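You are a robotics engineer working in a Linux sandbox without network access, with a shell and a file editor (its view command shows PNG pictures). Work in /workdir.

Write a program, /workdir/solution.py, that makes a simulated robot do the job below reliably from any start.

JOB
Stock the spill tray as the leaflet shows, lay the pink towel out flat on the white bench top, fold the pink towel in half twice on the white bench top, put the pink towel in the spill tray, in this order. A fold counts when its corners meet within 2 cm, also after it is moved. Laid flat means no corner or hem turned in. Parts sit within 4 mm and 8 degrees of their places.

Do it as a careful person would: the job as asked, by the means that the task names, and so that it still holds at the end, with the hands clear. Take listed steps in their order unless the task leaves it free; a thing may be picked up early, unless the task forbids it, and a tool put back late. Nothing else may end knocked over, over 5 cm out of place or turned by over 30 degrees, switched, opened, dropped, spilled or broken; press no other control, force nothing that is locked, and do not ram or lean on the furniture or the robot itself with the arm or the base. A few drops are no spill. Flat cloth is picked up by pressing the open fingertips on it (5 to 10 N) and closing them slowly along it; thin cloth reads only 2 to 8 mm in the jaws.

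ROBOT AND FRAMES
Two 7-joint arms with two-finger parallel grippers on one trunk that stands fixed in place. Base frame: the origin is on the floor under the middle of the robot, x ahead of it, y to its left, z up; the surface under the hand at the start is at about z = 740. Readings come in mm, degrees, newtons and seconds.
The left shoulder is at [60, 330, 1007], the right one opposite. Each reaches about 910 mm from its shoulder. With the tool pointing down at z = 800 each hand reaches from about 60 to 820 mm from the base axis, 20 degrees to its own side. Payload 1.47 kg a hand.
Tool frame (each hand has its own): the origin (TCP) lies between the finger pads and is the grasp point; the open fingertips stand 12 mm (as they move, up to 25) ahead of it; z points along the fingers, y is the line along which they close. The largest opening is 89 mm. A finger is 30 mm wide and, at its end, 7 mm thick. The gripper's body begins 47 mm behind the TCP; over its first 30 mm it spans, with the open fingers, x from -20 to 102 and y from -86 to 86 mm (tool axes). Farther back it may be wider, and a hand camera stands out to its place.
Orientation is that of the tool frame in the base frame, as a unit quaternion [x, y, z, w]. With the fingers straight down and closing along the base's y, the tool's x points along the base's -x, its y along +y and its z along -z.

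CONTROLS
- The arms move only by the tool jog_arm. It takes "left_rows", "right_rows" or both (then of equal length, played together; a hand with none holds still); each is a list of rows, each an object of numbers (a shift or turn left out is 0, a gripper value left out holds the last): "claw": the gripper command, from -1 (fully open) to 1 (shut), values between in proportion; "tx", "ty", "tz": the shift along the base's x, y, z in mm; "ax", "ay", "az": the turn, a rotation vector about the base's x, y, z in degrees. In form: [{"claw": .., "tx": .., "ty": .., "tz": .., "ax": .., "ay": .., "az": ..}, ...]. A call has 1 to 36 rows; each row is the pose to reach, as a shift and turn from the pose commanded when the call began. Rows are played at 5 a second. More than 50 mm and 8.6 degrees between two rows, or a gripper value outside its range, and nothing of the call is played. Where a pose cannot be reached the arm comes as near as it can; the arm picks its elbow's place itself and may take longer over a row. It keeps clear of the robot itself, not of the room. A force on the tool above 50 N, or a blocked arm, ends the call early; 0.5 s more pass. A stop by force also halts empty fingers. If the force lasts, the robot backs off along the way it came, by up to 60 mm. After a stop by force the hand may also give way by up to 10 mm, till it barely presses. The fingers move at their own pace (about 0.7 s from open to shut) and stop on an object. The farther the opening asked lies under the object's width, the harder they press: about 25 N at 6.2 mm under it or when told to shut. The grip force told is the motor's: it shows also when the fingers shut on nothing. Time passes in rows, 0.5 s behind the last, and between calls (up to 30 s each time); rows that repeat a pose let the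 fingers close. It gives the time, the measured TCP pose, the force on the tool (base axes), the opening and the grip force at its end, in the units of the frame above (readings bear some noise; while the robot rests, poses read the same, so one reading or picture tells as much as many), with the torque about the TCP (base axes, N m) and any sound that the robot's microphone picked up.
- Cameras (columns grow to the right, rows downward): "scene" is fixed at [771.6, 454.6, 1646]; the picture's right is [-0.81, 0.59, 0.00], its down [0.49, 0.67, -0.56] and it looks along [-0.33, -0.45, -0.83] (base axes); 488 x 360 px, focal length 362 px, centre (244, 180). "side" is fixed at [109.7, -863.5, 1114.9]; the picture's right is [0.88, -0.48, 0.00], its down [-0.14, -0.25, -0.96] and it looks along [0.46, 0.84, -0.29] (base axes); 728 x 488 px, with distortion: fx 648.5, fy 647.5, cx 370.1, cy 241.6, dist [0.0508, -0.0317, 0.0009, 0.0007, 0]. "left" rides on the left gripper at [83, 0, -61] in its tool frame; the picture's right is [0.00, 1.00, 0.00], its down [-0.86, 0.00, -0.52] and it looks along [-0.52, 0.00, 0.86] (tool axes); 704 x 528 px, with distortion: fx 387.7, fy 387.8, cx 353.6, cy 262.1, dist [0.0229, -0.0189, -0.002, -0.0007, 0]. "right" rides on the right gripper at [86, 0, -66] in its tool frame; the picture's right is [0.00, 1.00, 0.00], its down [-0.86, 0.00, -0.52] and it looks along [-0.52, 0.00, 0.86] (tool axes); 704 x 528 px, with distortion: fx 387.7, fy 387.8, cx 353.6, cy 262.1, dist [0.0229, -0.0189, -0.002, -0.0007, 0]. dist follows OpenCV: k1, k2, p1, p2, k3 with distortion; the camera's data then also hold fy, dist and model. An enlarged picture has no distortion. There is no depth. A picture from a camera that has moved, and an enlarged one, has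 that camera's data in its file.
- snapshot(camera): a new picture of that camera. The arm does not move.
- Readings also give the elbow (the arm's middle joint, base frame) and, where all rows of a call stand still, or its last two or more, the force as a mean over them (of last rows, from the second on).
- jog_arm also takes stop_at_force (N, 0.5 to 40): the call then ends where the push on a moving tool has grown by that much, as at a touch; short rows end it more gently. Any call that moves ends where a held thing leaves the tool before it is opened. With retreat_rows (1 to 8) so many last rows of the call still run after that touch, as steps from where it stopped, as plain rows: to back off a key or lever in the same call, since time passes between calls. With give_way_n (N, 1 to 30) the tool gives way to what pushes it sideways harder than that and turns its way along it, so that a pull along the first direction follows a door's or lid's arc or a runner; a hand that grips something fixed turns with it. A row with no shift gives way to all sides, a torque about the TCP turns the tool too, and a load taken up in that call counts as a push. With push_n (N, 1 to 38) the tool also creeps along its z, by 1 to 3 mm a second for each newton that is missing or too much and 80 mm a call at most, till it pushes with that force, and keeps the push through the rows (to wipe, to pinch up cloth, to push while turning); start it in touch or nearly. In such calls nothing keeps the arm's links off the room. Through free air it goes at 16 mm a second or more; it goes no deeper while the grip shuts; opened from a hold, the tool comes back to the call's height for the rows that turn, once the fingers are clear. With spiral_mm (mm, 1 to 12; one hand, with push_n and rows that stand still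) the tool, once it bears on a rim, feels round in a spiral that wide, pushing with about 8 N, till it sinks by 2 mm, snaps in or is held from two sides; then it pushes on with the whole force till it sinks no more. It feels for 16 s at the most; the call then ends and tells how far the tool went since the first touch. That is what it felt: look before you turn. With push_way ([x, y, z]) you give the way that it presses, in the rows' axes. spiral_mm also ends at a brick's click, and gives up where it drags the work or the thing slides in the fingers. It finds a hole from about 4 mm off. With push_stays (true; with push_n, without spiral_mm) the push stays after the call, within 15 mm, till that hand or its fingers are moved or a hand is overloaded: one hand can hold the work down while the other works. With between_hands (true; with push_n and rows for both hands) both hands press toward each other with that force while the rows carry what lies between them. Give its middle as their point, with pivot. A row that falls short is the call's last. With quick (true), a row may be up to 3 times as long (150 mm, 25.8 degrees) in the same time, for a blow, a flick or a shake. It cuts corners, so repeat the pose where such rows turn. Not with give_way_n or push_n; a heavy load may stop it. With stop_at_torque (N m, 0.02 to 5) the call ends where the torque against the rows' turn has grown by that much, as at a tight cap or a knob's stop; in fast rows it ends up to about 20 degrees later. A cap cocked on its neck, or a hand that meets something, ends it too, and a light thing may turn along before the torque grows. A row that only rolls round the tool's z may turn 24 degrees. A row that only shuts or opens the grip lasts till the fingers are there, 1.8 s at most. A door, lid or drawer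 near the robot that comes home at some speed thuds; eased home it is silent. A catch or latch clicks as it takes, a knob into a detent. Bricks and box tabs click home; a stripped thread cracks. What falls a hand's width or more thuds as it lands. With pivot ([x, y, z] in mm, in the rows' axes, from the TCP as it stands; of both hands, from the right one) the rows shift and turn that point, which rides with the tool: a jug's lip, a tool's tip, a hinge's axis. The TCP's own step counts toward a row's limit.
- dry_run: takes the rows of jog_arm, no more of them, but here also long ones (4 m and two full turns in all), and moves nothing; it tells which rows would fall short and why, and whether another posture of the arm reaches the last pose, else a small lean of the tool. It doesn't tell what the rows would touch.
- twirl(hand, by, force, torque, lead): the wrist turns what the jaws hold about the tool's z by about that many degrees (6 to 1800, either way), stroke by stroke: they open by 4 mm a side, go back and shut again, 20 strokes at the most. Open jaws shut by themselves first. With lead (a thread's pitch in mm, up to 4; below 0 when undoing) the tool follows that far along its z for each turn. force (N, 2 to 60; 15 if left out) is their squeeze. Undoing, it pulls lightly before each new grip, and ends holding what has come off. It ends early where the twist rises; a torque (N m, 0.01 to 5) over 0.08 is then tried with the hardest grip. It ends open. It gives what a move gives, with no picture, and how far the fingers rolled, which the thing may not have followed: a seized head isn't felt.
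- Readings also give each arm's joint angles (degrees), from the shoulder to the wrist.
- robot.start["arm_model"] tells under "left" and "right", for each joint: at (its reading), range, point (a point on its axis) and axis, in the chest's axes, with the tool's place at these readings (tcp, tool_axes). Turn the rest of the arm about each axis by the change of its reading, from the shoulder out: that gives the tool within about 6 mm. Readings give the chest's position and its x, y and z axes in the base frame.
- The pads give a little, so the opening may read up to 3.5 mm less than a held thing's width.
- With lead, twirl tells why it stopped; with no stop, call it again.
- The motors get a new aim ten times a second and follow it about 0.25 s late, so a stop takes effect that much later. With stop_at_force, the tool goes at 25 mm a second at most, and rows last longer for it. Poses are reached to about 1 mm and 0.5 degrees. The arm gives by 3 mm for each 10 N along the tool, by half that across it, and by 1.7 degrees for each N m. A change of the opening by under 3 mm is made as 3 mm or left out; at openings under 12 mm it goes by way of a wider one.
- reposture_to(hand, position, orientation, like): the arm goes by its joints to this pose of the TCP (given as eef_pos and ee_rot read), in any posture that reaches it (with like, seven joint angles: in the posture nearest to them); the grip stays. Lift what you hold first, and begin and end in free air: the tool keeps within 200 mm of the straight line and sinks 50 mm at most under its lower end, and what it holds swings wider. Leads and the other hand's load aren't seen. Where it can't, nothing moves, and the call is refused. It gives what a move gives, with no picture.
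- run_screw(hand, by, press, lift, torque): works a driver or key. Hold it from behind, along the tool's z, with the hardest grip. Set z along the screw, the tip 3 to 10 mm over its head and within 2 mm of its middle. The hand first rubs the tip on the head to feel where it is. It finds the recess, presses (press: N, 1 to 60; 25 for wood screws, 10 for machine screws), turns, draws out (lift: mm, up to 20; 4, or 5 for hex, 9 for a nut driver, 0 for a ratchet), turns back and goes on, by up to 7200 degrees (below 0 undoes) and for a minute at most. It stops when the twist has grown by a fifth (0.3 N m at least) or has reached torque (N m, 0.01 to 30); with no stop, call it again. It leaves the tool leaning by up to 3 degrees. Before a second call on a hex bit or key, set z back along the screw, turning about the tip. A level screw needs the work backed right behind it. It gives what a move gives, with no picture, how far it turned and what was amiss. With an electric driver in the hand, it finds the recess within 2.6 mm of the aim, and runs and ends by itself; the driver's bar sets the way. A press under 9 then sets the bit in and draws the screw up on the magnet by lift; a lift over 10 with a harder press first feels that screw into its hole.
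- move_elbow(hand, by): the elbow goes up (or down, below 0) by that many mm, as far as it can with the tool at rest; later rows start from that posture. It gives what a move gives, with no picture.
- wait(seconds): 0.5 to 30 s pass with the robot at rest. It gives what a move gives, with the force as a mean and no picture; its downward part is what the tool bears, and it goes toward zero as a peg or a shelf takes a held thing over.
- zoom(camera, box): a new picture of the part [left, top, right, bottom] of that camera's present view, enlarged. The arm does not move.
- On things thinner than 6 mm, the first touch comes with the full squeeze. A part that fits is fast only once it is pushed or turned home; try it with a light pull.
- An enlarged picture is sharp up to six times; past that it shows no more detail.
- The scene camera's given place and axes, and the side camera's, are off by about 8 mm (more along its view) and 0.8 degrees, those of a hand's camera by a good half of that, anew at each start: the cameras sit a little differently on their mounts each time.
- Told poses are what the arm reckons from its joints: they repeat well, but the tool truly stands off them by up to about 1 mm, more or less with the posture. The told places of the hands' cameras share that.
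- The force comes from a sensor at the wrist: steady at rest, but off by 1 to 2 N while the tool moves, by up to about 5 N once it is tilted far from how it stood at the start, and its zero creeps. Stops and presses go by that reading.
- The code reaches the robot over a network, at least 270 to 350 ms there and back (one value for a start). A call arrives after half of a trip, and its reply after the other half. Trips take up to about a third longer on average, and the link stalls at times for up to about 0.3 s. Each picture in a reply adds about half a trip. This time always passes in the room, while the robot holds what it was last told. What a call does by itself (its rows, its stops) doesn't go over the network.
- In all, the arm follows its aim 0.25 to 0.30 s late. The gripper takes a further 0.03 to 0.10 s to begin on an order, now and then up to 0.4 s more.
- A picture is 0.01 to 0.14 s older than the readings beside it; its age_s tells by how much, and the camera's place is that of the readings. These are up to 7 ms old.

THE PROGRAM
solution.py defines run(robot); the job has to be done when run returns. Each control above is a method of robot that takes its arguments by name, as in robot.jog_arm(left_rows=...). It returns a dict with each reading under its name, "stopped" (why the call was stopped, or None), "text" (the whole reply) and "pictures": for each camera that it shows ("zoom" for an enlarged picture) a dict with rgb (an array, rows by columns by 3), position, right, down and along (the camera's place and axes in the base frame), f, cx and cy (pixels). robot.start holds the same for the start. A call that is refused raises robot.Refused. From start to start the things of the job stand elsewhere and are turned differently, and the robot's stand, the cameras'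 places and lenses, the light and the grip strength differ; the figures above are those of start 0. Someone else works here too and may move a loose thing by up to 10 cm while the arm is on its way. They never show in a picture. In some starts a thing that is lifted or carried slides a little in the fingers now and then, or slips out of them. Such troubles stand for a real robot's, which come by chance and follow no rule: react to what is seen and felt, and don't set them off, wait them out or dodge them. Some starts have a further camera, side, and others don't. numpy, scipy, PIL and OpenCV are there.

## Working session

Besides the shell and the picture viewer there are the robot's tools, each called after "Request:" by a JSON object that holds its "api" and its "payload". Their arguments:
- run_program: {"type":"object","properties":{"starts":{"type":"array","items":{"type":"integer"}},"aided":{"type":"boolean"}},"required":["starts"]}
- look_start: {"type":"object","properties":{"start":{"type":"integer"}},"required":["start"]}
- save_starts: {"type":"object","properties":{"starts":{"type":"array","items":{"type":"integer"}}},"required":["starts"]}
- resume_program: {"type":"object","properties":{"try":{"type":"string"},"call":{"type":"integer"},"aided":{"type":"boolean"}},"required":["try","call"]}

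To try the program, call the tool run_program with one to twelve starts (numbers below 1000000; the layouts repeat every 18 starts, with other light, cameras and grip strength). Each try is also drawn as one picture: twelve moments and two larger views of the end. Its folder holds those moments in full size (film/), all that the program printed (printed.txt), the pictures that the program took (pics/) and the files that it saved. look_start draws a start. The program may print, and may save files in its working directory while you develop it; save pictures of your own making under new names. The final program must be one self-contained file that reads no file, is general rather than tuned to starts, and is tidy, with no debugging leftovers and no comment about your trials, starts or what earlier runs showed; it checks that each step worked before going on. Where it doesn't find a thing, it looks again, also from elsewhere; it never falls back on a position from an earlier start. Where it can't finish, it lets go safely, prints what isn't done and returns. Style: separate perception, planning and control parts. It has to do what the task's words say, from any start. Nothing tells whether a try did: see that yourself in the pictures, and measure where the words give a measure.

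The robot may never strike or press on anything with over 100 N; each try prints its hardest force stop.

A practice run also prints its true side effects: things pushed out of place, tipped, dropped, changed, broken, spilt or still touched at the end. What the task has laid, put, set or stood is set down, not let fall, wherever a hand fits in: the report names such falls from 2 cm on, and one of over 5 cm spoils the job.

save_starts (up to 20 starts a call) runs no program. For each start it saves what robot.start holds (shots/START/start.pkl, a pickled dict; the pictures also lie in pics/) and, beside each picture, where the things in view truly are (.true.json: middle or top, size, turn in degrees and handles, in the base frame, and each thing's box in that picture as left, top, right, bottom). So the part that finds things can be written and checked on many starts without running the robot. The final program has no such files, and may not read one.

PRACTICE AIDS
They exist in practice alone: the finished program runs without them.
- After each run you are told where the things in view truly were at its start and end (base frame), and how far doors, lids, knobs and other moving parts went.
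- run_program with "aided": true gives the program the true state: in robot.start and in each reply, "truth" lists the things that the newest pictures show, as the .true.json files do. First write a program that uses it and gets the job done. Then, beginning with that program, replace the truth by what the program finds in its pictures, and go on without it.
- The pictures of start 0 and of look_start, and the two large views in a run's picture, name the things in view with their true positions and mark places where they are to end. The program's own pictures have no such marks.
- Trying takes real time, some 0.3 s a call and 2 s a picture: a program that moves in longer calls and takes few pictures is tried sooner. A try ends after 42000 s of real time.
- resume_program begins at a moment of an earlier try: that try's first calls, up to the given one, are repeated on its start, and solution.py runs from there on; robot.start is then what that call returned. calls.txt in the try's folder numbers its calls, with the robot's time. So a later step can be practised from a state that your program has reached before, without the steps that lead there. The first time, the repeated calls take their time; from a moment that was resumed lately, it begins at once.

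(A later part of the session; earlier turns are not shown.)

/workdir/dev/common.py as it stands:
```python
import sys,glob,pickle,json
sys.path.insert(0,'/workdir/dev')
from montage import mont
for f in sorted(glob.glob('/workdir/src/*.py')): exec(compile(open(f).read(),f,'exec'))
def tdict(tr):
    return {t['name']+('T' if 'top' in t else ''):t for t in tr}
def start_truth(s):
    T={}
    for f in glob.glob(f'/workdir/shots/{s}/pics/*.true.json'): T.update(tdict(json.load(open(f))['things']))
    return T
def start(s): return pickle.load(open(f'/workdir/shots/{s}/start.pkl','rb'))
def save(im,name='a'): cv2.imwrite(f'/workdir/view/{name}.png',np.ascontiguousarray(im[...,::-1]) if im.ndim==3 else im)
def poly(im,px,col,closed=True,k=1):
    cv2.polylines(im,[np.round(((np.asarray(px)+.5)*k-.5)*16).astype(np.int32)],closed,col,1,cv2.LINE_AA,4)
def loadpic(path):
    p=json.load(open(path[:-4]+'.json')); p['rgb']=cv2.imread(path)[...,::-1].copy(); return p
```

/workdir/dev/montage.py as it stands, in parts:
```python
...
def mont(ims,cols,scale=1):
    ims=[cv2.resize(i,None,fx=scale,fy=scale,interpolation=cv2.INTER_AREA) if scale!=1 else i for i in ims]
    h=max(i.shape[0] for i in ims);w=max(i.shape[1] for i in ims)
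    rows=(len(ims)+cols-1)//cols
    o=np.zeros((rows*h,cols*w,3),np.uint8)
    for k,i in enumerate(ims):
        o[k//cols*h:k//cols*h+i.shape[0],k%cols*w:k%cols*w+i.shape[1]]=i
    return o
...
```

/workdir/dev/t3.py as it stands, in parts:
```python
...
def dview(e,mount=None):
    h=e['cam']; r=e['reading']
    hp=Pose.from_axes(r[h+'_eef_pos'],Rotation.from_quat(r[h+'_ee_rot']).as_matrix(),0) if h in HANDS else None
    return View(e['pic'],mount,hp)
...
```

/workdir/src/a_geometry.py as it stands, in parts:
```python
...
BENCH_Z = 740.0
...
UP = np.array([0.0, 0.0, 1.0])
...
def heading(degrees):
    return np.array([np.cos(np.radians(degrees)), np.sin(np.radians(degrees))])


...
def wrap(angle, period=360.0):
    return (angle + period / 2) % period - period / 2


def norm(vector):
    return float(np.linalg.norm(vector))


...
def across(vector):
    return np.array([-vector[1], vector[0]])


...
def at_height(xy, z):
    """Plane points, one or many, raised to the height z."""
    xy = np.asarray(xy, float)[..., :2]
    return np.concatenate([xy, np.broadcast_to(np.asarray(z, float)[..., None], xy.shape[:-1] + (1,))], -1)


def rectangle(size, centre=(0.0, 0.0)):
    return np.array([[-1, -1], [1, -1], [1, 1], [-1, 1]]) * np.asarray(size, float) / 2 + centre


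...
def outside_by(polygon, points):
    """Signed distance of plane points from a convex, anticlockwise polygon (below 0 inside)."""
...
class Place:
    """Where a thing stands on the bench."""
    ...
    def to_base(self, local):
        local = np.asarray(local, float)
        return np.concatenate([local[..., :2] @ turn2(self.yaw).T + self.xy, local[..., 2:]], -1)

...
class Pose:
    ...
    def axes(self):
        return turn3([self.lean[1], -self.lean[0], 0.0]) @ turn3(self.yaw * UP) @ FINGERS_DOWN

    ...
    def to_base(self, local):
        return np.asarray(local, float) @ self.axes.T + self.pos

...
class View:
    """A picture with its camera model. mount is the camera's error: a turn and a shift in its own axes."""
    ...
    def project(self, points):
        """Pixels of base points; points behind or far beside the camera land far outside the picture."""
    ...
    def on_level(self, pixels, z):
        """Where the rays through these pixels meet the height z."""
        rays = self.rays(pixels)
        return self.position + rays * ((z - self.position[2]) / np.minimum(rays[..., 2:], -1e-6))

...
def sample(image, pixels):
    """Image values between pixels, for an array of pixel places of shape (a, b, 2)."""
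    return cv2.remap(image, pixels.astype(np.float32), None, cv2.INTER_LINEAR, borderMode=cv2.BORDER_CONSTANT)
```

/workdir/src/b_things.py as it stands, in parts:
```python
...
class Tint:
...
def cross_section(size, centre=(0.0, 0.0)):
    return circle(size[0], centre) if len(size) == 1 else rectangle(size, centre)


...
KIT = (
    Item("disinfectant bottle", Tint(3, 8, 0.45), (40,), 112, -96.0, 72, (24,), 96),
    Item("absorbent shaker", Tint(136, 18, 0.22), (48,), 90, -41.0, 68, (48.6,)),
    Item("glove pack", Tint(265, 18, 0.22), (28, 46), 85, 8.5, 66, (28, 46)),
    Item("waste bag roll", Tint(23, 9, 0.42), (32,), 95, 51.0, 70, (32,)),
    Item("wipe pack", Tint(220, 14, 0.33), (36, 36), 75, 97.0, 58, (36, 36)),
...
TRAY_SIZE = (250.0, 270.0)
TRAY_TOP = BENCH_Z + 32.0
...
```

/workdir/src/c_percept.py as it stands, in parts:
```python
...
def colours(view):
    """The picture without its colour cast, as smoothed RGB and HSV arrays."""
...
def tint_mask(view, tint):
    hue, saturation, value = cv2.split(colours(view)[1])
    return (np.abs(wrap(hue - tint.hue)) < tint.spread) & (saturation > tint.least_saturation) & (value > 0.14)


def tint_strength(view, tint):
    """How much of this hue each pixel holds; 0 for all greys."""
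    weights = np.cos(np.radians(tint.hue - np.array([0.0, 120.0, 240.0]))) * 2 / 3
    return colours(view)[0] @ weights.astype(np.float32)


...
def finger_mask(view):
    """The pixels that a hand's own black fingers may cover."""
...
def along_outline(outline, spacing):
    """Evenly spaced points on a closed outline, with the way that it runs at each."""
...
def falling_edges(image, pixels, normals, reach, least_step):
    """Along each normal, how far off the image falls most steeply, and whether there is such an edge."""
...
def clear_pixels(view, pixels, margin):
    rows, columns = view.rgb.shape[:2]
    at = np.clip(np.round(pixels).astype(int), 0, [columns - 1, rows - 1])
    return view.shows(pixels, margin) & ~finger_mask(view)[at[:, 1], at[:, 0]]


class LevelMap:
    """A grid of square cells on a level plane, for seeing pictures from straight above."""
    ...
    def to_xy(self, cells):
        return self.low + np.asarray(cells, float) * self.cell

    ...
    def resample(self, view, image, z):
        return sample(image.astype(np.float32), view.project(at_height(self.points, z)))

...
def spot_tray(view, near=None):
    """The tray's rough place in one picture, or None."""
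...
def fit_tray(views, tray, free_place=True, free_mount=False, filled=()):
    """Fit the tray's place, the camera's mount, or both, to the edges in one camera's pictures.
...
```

View /workdir/view/a.png

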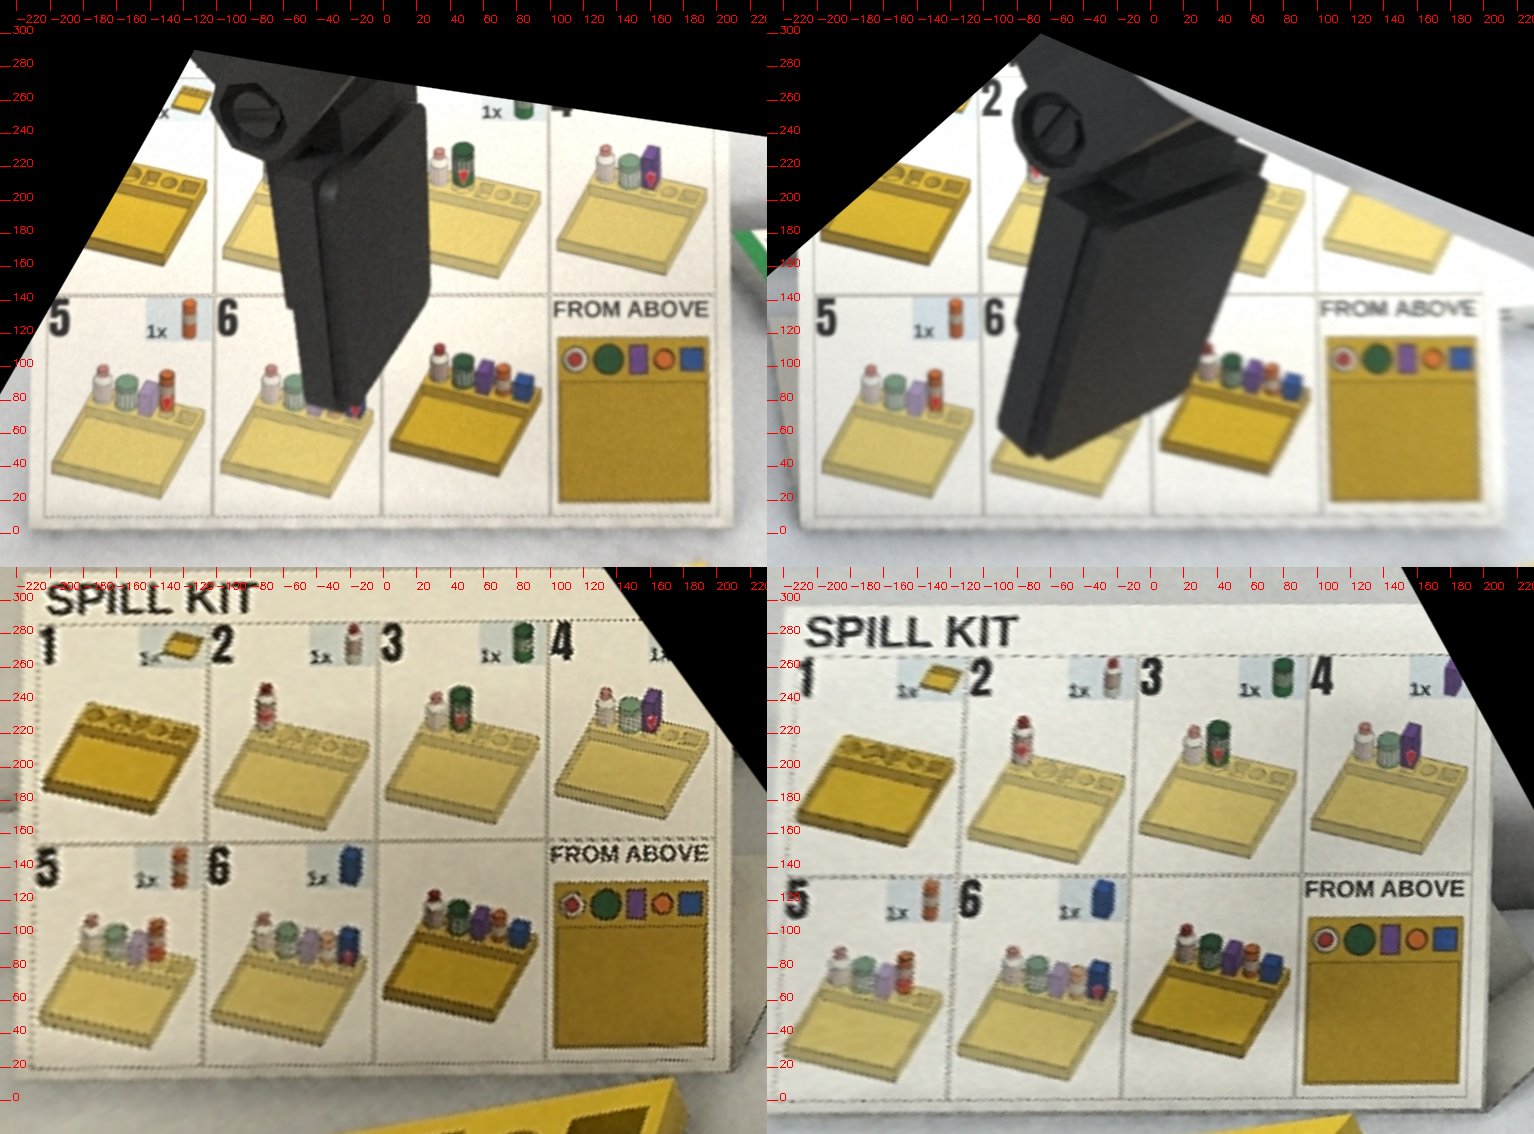

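```bash
cd /workdir; cat >> src/b_things.py <<'E'

LEAFLET_FOOT = (420.0, 193.0)
LEAFLET_BOARD = 300.0
LEAFLET_SLOPE = 62.0
LEAFLET_PICTURES = [(along, up) for along in (-152.0, -51.0, 50.0, 151.0) for up in (55.0, 186.0)]


def on_leaflet(spots):
    """Points of the leaflet's board, given along it and up it, in the leaflet's own frame."""
    spots = np.asarray(spots, float)
    run, rise = heading(LEAFLET_SLOPE)
    return np.stack([spots[:, 0], spots[:, 1] * run - LEAFLET_FOOT[1] / 2, BENCH_Z + spots[:, 1] * rise], -1)


def leaflet_solid():
    board = on_leaflet(rectangle((LEAFLET_FOOT[0], LEAFLET_BOARD), (0, LEAFLET_BOARD / 2)))
    return np.vstack([board, at_height(rectangle(LEAFLET_FOOT), BENCH_Z)])


def prism(outline, low, high):
    return np.vstack([at_height(outline, low), at_height(outline, high)])

E
cat > src/d_percept2.py <<'E'

# ======================================================================================
# Perception: the leaflet, the bench's edge and the items
# ======================================================================================

def hull_of(points):
    return cv2.convexHull(np.asarray(points, np.float32))[:, 0].astype(float)


def area_of(outline):
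    return float(cv2.contourArea(np.asarray(outline, np.float32)))


def silhouette(view, solid):
    return hull_of(view.project(solid))


def covered_by(view, solids, grow=0):
    """The pixels that these convex solids cover."""
    mask = np.zeros(view.rgb.shape[:2], np.uint8)
    for solid in solids:
        if ((solid - view.position) @ view.axes[:, 2]).min() > 0:
            cv2.fillConvexPoly(mask, np.round(silhouette(view, solid)).astype(np.int32), 1)
    return cv2.dilate(mask, np.ones((2 * grow + 1,) * 2)) > 0


def tray_solid(tray, grow=0.0):
    return tray.to_base(prism(rectangle(np.add(TRAY_SIZE, 2 * grow)), BENCH_Z, TRAY_TOP))


def spot_leaflet(views, tray):
    """The leaflet's place, from the pattern of its eight yellow pictures, or None."""
    centres = np.array(LEAFLET_PICTURES)
    inked = (centres[:, None] + [[0, 0], [-22, -3], [22, 3], [4, 14], [-4, -14]]).reshape(-1, 2)
    blank = (centres[:, None] + [[-50.5, 0], [50.5, 0], [-50.5, 25], [50.5, -25], [0, 72], [0, -44]]).reshape(-1, 2)
    spots = on_leaflet(np.vstack([inked, blank]))
    weights = np.append(np.full(len(inked), 1 / len(inked)), np.full(len(blank), -1 / len(blank)))
    images = [cv2.blur((tint_mask(view, Tint(46, 10, 0.25)) & ~covered_by(view, [tray_solid(tray, 25)]))
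                       .astype(np.float32), (3, 3)) for view in views]

    def best_of(xs, ys, yaws):
        places = np.stack(np.meshgrid(xs, ys), -1).reshape(-1, 2)
        best = (-np.inf, None)
        for yaw in yaws:
            points = Place(np.zeros(2), yaw).to_base(spots) + at_height(places, 0.0)[:, None]
            scores = sum(sample(image, view.project(points)) @ weights for view, image in zip(views, images))
            if scores.max() > best[0]:
                best = (scores.max(), Place(places[scores.argmax()], yaw))
        return best

    _, rough = best_of(np.arange(560, 1050, 16.0), np.arange(-650, 450, 16.0), np.arange(-130, -49, 8.0))
    near = np.arange(-24, 25, 4.0)
    score, place = best_of(rough.xy[0] + near, rough.xy[1] + near, rough.yaw + np.arange(-8, 9, 2.0))
    return place if score > 0.5 else None


def spot_front_edge(views, tray):
    """The x of the bench's front edge: the first long straight edge met on the way toward the robot, or None."""
    grid = LevelMap((120, -500), (460, 420), 2.0)
    steps = []
    for view in views:
        rgb, hsv = colours(view)
        usable = ~cv2.dilate((hsv[..., 1] * hsv[..., 2] > 0.15).astype(np.uint8), np.ones((7, 7))).astype(bool)
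        usable &= ~finger_mask(view) & ~covered_by(view, [tray_solid(tray, 25)])
        seen = grid.resample(view, usable, BENCH_Z) > 0.99
        flat = grid.resample(view, rgb, BENCH_Z)
        step = np.abs(flat[:, 4:] - flat[:, :-4]).max(-1)
        steps.append(np.where(seen[:, 4:] & seen[:, :-4], step, np.nan))
    steps = np.concatenate(steps)
    counts = np.isfinite(steps).sum(0)
    strength = np.array([np.nanpercentile(column, 35) if count > 100 else 0.0
                         for column, count in zip(steps.T, counts)])
    peaks = np.flatnonzero((strength > 9) & (strength == ndimage.maximum_filter1d(strength, 9)))
    return float(grid.to_xy([peaks[-1] + 2, 0])[0]) if len(peaks) else None


def item_solid(item, tinted=False):
    """The corners of an item, or of its coloured part, in its own frame: z runs up from its foot."""
    if tinted:
        return prism(cross_section(item.tinted_size), item.tinted_from, item.height)
    return prism(cross_section(item.size), 0.0, item.height)


def standing(solid, place, foot=BENCH_Z):
    return place.to_base(solid + foot * UP)


def overlap(first, second):
    """Shared area over joint area of two convex outlines."""
    shared = cv2.intersectConvexConvex(first.astype(np.float32), second.astype(np.float32))[0]
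    return max(shared, 0.0) / max(area_of(first) + area_of(second) - shared, 1e-6)


def middle_of(outline):
    moments = cv2.moments(np.asarray(outline, np.float32))
    return np.array([moments["m10"], moments["m01"]]) / max(moments["m00"], 1e-6)


def blobs(view, item):
    """Convex outlines of the patches of an item's colour; patches that a label parts are also given joined."""
    mask = tint_mask(view, item.tint).astype(np.uint8)
    outlines = [hull_of(contour[:, 0]) for contour in cv2.findContours(mask, cv2.RETR_EXTERNAL,
                                                                      cv2.CHAIN_APPROX_SIMPLE)[0]]
    outlines = sorted((o for o in outlines if area_of(o) > 12), key=area_of, reverse=True)[:10]
    joined = [hull_of(np.vstack(pair)) for pair in itertools.combinations(outlines, 2)
              if area_of(hull_of(np.vstack(pair))) < 3.5 * sum(map(area_of, pair))]
    return outlines + joined


def spot_standing(view, item, foot=BENCH_Z):
    """Places where the item may stand upright, best first, each with how well its outline matches."""
    solid = item_solid(item, tinted=True)
    found = []
    for blob in blobs(view, item):
        level = foot + solid[:, 2].mean()
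        target = view.on_level(middle_of(blob), level)[:2]
        if norm(target) > 1300:
            continue
        tries = []
        for yaw in [0.0] if item.is_round else np.arange(0.0, 180.0, 10.0):
            place = Place(target, yaw)
            drawn = view.on_level(middle_of(silhouette(view, standing(solid, place, foot))), level)[:2]
            place = Place(2 * target - drawn, yaw)
            tries.append((overlap(silhouette(view, standing(solid, place, foot)), blob), place))
        found.append(max(tries, key=lambda entry: entry[0]))
    return sorted(found, key=lambda entry: -entry[0])


def fit_outline(view, tint, solid_at, values, doubt=np.inf):
    """Fit the numbers that place a convex solid to the edges of its colour.

    Returns them, and the share of the solid's outline that was seen where it should be.
    """
    image = tint_strength(view, tint)
    guess = values = np.array(values, float)
    for reach in (7.0, 4.0, 2.0):
        pixels, ways = along_outline(silhouette(view, solid_at(values)), 2.0)
        total, normals = len(pixels), -across(ways.T).T
        offsets, good = falling_edges(image, pixels, normals, reach, 6.0)
        good &= clear_pixels(view, pixels, reach + 2)
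        if good.sum() < 12:
            return guess, 0.0
        edge = (pixels + offsets[:, None] * normals)[good]
        values = least_squares(
            lambda v: np.append(outside_by(silhouette(view, solid_at(v)), edge), (v - guess) / doubt),
            values, loss="cauchy", f_scale=reach / 4, diff_step=None, jac=slopes(view, solid_at, edge, doubt)).x
    return values, float((np.abs(outside_by(silhouette(view, solid_at(values)), edge)) < 1.5).sum() / total)


def slopes(view, solid_at, edge, doubt):
    def jacobian(values):
        columns = [(outside_by(silhouette(view, solid_at(values + step)), edge)
                    - outside_by(silhouette(view, solid_at(values - step)), edge)) / 0.2
                   for step in 0.1 * np.eye(len(values))]
        return np.vstack([np.array(columns).T, np.eye(len(values)) / doubt])
    return jacobian


def fit_standing(view, item, place, foot=BENCH_Z):
    solid = item_solid(item, tinted=True)
    values, share = fit_outline(view, item.tint, lambda v: standing(solid, Place(v[:2], v[2]), foot),
                                [*place.xy, place.yaw], np.array([50.0, 50.0, 0.01 if item.is_round else 50.0]))
    return Place(values[:2], values[2]), share

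E
cat > dev/t5.py <<'E'
exec(open('/workdir/dev/t3.py').read().split("if __name__")[0])
for s in range(18):
    T=start_truth(s); t0=time.process_time(); v=View(start(s)['pictures']['scene'])
    tray=spot_tray(v); l=spot_leaflet([v],tray); t=T.get('leaflet')
    o=f"{s} leaf {l and (l.xy-(t['centre'][:2] if t else 0))} {l and l.yaw-(t['yaw'] if t else 0)} edge {spot_front_edge([v],tray)} {T['white bench topT']['top'][0]-350}"
    for it in KIT:
        f=spot_standing(v,it); t=T[it.name]
        o+=' | '+' '.join('%.2f:%d'%(a,norm(p.xy-t['centre'][:2])) for a,p in f[:2])
    print(o,round(time.process_time()-t0,1))
for s in (0,4,8):
    d=pickle.load(open(f'runs/003_start{s}/data.pkl','rb'))
    T=start_truth(s); t=T['spill tray']
    vs=[dview(d[i]) for i in range(4)]
    p=spot_tray(vs[0],spot_tray(View(start(s)['pictures']['scene'])))
    p,m,n=fit_tray(vs,p,True,True)
    vl=[dview(d[i]) for i in (6,7)]
    _,ml,n=fit_tray(vl,Place(np.array(t['centre'][:2]),t['yaw']),False,True)
    print(s,ml,spot_leaflet(vs+vl,p),T.get('leaflet',{}).get('centre'),spot_front_edge(vs+vl,p),T['white bench topT']['top'][0]-350)
    for e in d[10:]:
        v=dview(e,ml); o=e['tag'][:8]; t0=time.process_time()
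        for it in KIT:
            f=spot_standing(v,it); t=T[it.name]
            if f and f[0][0]>.5:
                q,sh=fit_standing(v,it,f[0][1])
                o+=' | %s %.2f %.2f %s %.1f'%(it.name[:3],f[0][0],sh,(q.xy-t['centre'][:2]).round(1),0 if it.is_round else wrap(q.yaw-t['yaw'],90))
        print(o,round(time.process_time()-t0,1))
E
python3 dev/t5.py
```

```text
0 leaf [-7.  4.] 0.0 edge 256.0 278.0 | 0.62:10 | 0.77:14 0.12:1094 | 0.73:14 | 0.78:9 | 0.84:12 0.18:1058 0.4
1 leaf [ 864. -162.] -86.0 edge 272.0 278.0 | 0.76:8 | 0.86:5 0.51:24 | 0.89:4 | 0.81:1 | 0.84:3 0.29:513 0.4
2 leaf [  4. -15.] -1.0 edge 228.0 228.0 | 0.26:27 | 0.64:26 0.30:4 | 0.61:15 | 0.55:24 0.43:481 | 0.77:17 0.55:1341 0.4
3 leaf [18. -7.] 0.0 edge 240.0 228.0 | 0.50:22 | 0.77:20 0.13:1018 | 0.80:18 | 0.74:18 | 0.83:18 0.79:822 0.4
4 leaf [ 3. 23.] 2.0 edge 204.0 228.0 | 0.43:28 | 0.47:65 | 0.94:36 0.03:603 | 0.92:29 | 0.93:44 0.36:1129 0.4
5 leaf [ 916. -230.] -92.0 edge 318.0 328.0 |  | 0.45:40 0.26:971 | 0.88:51 | 0.75:41 0.33:78 | 0.88:36 0.54:265 0.4
6 leaf [ 14. -12.] -1.0 edge 240.0 228.0 | 0.30:48 | 0.73:40 | 0.65:13 0.03:450 | 0.68:44 0.34:620 | 0.82:25 0.60:1261 0.4
7 leaf [ 860. -342.] -90.0 edge 310.0 328.0 | 0.53:7 | 0.81:9 | 0.85:12 | 0.81:8 | 0.83:9 0.57:1289 0.4
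8 leaf [ 860. -178.] -92.0 edge 318.0 328.0 | 0.79:14 | 0.81:13 0.45:36 | 0.87:9 | 0.78:12 | 0.86:14 0.48:1585 0.4
9 leaf [ 900. -270.] -84.0 edge 320.0 328.0 | 0.57:7 | 0.73:7 0.43:21 | 0.88:9 | 0.84:11 0.48:27 | 0.79:9 0.41:1126 0.4
10 leaf [ 872. -306.] -96.0 edge 314.0 328.0 | 0.53:6 | 0.80:5 | 0.61:8 | 0.81:9 0.52:252 | 0.87:7 0.48:924 0.4
11 leaf [ 29. -18.] -3.0 edge 242.0 228.0 | 0.45:38 | 0.51:44 | 0.91:37 0.03:681 | 0.82:34 0.28:829 | 0.81:30 0.41:81 0.4
12 leaf [ 2. -5.] -1.0 edge 222.0 228.0 |  | 0.72:5 | 0.84:5 | 0.70:6 0.38:631 | 0.77:5 0.45:1741 0.4
13 leaf [14.  0.] 0.0 edge 224.0 228.0 | 0.45:15 | 0.77:16 | 0.91:13 | 0.41:22 0.02:509 | 0.84:15 0.38:358 0.4
14 leaf [ 832. -110.] -82.0 edge 256.0 278.0 | 0.53:10 | 0.84:10 0.01:514 | 0.81:20 0.04:577 | 0.79:13 0.28:765 | 0.93:12 0.25:172 0.4
15 leaf [ 916. -166.] -94.0 edge 318.0 328.0 | 0.67:11 | 0.83:9 0.09:1033 | 0.91:13 | 0.82:10 0.46:28 | 0.29:1172 0.14:35 0.4
16 leaf [-8.  0.] 0.0 edge 210.0 228.0 | 0.59:12 | 0.39:27 | 0.86:8 | 0.80:15 0.32:412 | 0.50:467 0.47:518 0.4
17 leaf [16. 12.] 1.0 edge 220.0 228.0 | 0.63:31 | 0.89:20 0.02:799 | 0.89:23 0.05:619 | 0.90:21 0.58:620 | 0.94:18 0.48:366 0.5
0 [ -0.81  -0.2    0.12  -2.33   1.31 -18.21] Place(xy=array([ 796., -242.]), yaw=np.float64(-96.0)) [799.0, -242.0, 873.0] 268.0 278.0
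items | abs 0.93 0.65 [-3.1  0.8] 0.0 | glo 0.71 0.77 [ 1.1 -1. ] 0.3 | was 0.89 0.87 [0.2 1.8] 0.0 | wip 0.78 0.94 [1.2 0.1] -1.1 0.2
items | dis 0.71 0.82 [0.8 0.8] 0.0 | glo 0.92 0.99 [0.2 1.1] -2.6 | was 0.88 0.77 [-0.3 -0. ] 0.0 | wip 0.87 1.00 [-0.3  1.3] 0.1 0.2
disinfec | dis 0.84 0.81 [-1.8 -0.1] 0.0 | glo 0.92 0.60 [-1.   0.3] 0.5 0.1
absorben | abs 0.91 0.57 [-2.3 -1.7] 0.0 | glo 0.95 0.77 [-0.4 -1.3] 7.6 | wip 0.83 0.63 [-0.7 -0.1] -3.1 0.2
glove pa | dis 0.85 0.69 [-2.6 -0.3] 0.0 | glo 0.83 0.79 [-2.2 -0.1] -1.1 | wip 0.50 0.00 [274.4 406.8] -12.0 0.1
waste ba | was 0.87 0.74 [-2.8  0.5] 0.0 0.1
wipe pac | dis 0.83 0.88 [-0.9 -0.6] 0.0 | glo 0.94 0.93 [-1.7 -0.4] -2.6 | wip 0.89 0.86 [-1.2  0.1] 1.7 0.2
4 [-0.05 -0.22 -0.49  3.17 -2.16  6.67] Place(xy=array([732., -82.]), yaw=np.float64(-94.0)) [737.0, -85.0, 873.0] 218.0 228.0
items | dis 0.89 0.35 [-1.1 -0.5] 0.0 | abs 0.77 0.66 [ 0.9 -1. ] 0.0 | glo 0.85 0.76 [ 0.8 -0.4] 2.4 | was 0.80 0.94 [-0.5 -0.1] 0.0 | wip 0.84 0.96 [ 0.7 -1.3] 3.4 0.2
items | abs 0.89 0.90 [-1.7  0.3] 0.0 | glo 0.87 0.84 [-0.1  0.8] -1.4 | was 0.88 0.76 [-0.5  0.5] 0.0 | wip 0.87 0.98 [-0.7  0.2] -3.5 0.2
disinfec | dis 0.90 0.76 [-2.4  0.5] 0.0 | abs 0.91 0.81 [0.8 0.2] 0.0 | glo 0.91 0.80 [-2.1  0.9] -5.5 | was 0.94 0.72 [-0.6 -0.2] 0.0 | wip 0.95 0.89 [-1.7 -0.1] -8.4 0.3
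absorben | abs 0.91 0.61 [-2.9 -0.3] 0.0 | glo 0.60 0.27 [-1.6  0.1] 0.1 | was 0.91 0.76 [-4.3  1.7] 0.0 | wip 0.74 0.61 [-0.1  0.7] -5.0 0.3
glove pa | abs 0.93 0.74 [-0.  -0.5] 0.0 | glo 0.92 0.75 [-2.   0.6] -2.8 | wip 0.95 0.82 [-1.8 -0. ] -8.2 0.2
waste ba | abs 0.92 0.56 [-1.6 -0.9] 0.0 | was 0.89 0.68 [-1.7  1.2] 0.0 | wip 0.92 0.74 [-1.2  1.5] 1.5 0.2
wipe pac | wip 0.88 0.78 [-2.3  0.4] -1.4 0.1
8 [-0.14  0.51 -0.11 -5.79  1.44 -5.54] Place(xy=array([ 868., -170.]), yaw=np.float64(-92.0)) None 318.0 328.0
items | glo 0.89 0.80 [1. 1.] -3.4 | was 0.67 0.98 [1.6 0.2] 0.0 | wip 0.67 0.29 [-256.6  465.8] 41.7 0.2
items | abs 0.88 0.71 [ 0.9 -0.9] 0.0 | glo 0.89 0.70 [-1.3 -2. ] 0.7 | was 0.86 0.79 [ 0.8 -0.5] 0.0 | wip 0.86 0.95 [-1.6 -1.9] 3.9 0.2
absorben | abs 0.90 0.66 [-2.3 -3.7] 0.0 | was 0.90 0.68 [-0.8 -4. ] 0.0 | wip 0.93 0.84 [-2.4 -2.5] 1.6 0.2
glove pa | abs 0.92 0.65 [ 1.1 -1.3] 0.0 | glo 0.89 0.82 [-1.6 -2.2] 0.9 | was 0.90 0.78 [ 1.5 -0.5] 0.0 0.2
waste ba | abs 0.92 0.62 [-2.6 -2.4] 0.0 | was 0.87 0.71 [-0.2 -1.7] 0.0 | wip 0.67 0.59 [-1.1 -3.3] -0.4 0.2
wipe pac | abs 0.92 0.57 [-1.8 -4. ] 0.0 | was 0.55 0.47 [-1.1 -0.3] 0.0 | wip 0.83 0.87 [-1.8 -2.2] -2.1 0.2
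```

```bash
cd /workdir; cat > dev/t6.py <<'E'
exec(open('/workdir/dev/t3.py').read().split("if __name__")[0])
ims=[]
for s,ml in((0,[-0.81,-0.2,0.12,-2.33,1.31,-18.21]),(4,[-0.05,-0.22,-0.49,3.17,-2.16,6.67])):
    d=pickle.load(open(f'runs/003_start{s}/data.pkl','rb'))
    T=start_truth(s)
    for e in d[12:]:
        v=dview(e,np.array(ml)); it=[i for i in KIT if i.name==e['tag']][0]; t=T[it.name]
        q,sh=fit_standing(v,it,spot_standing(v,it)[0][1]); k=3
        im=cv2.resize(v.rgb,None,fx=k,fy=k,interpolation=cv2.INTER_CUBIC)
        sil=silhouette(v,standing(item_solid(it,True),q))
        poly(im,sil,(255,255,0),k=k)
        poly(im,silhouette(v,standing(item_solid(it,True),Place(np.array(t['centre'][:2]),t['yaw']))),(0,255,255),k=k)
        c=(sil.mean(0)*k).astype(int); ims.append(im[c[1]-240:c[1]+240,c[0]-160:c[0]+160])
save(mont(ims,5))
E
python3 dev/t6.py
```

```text
(no output)
```

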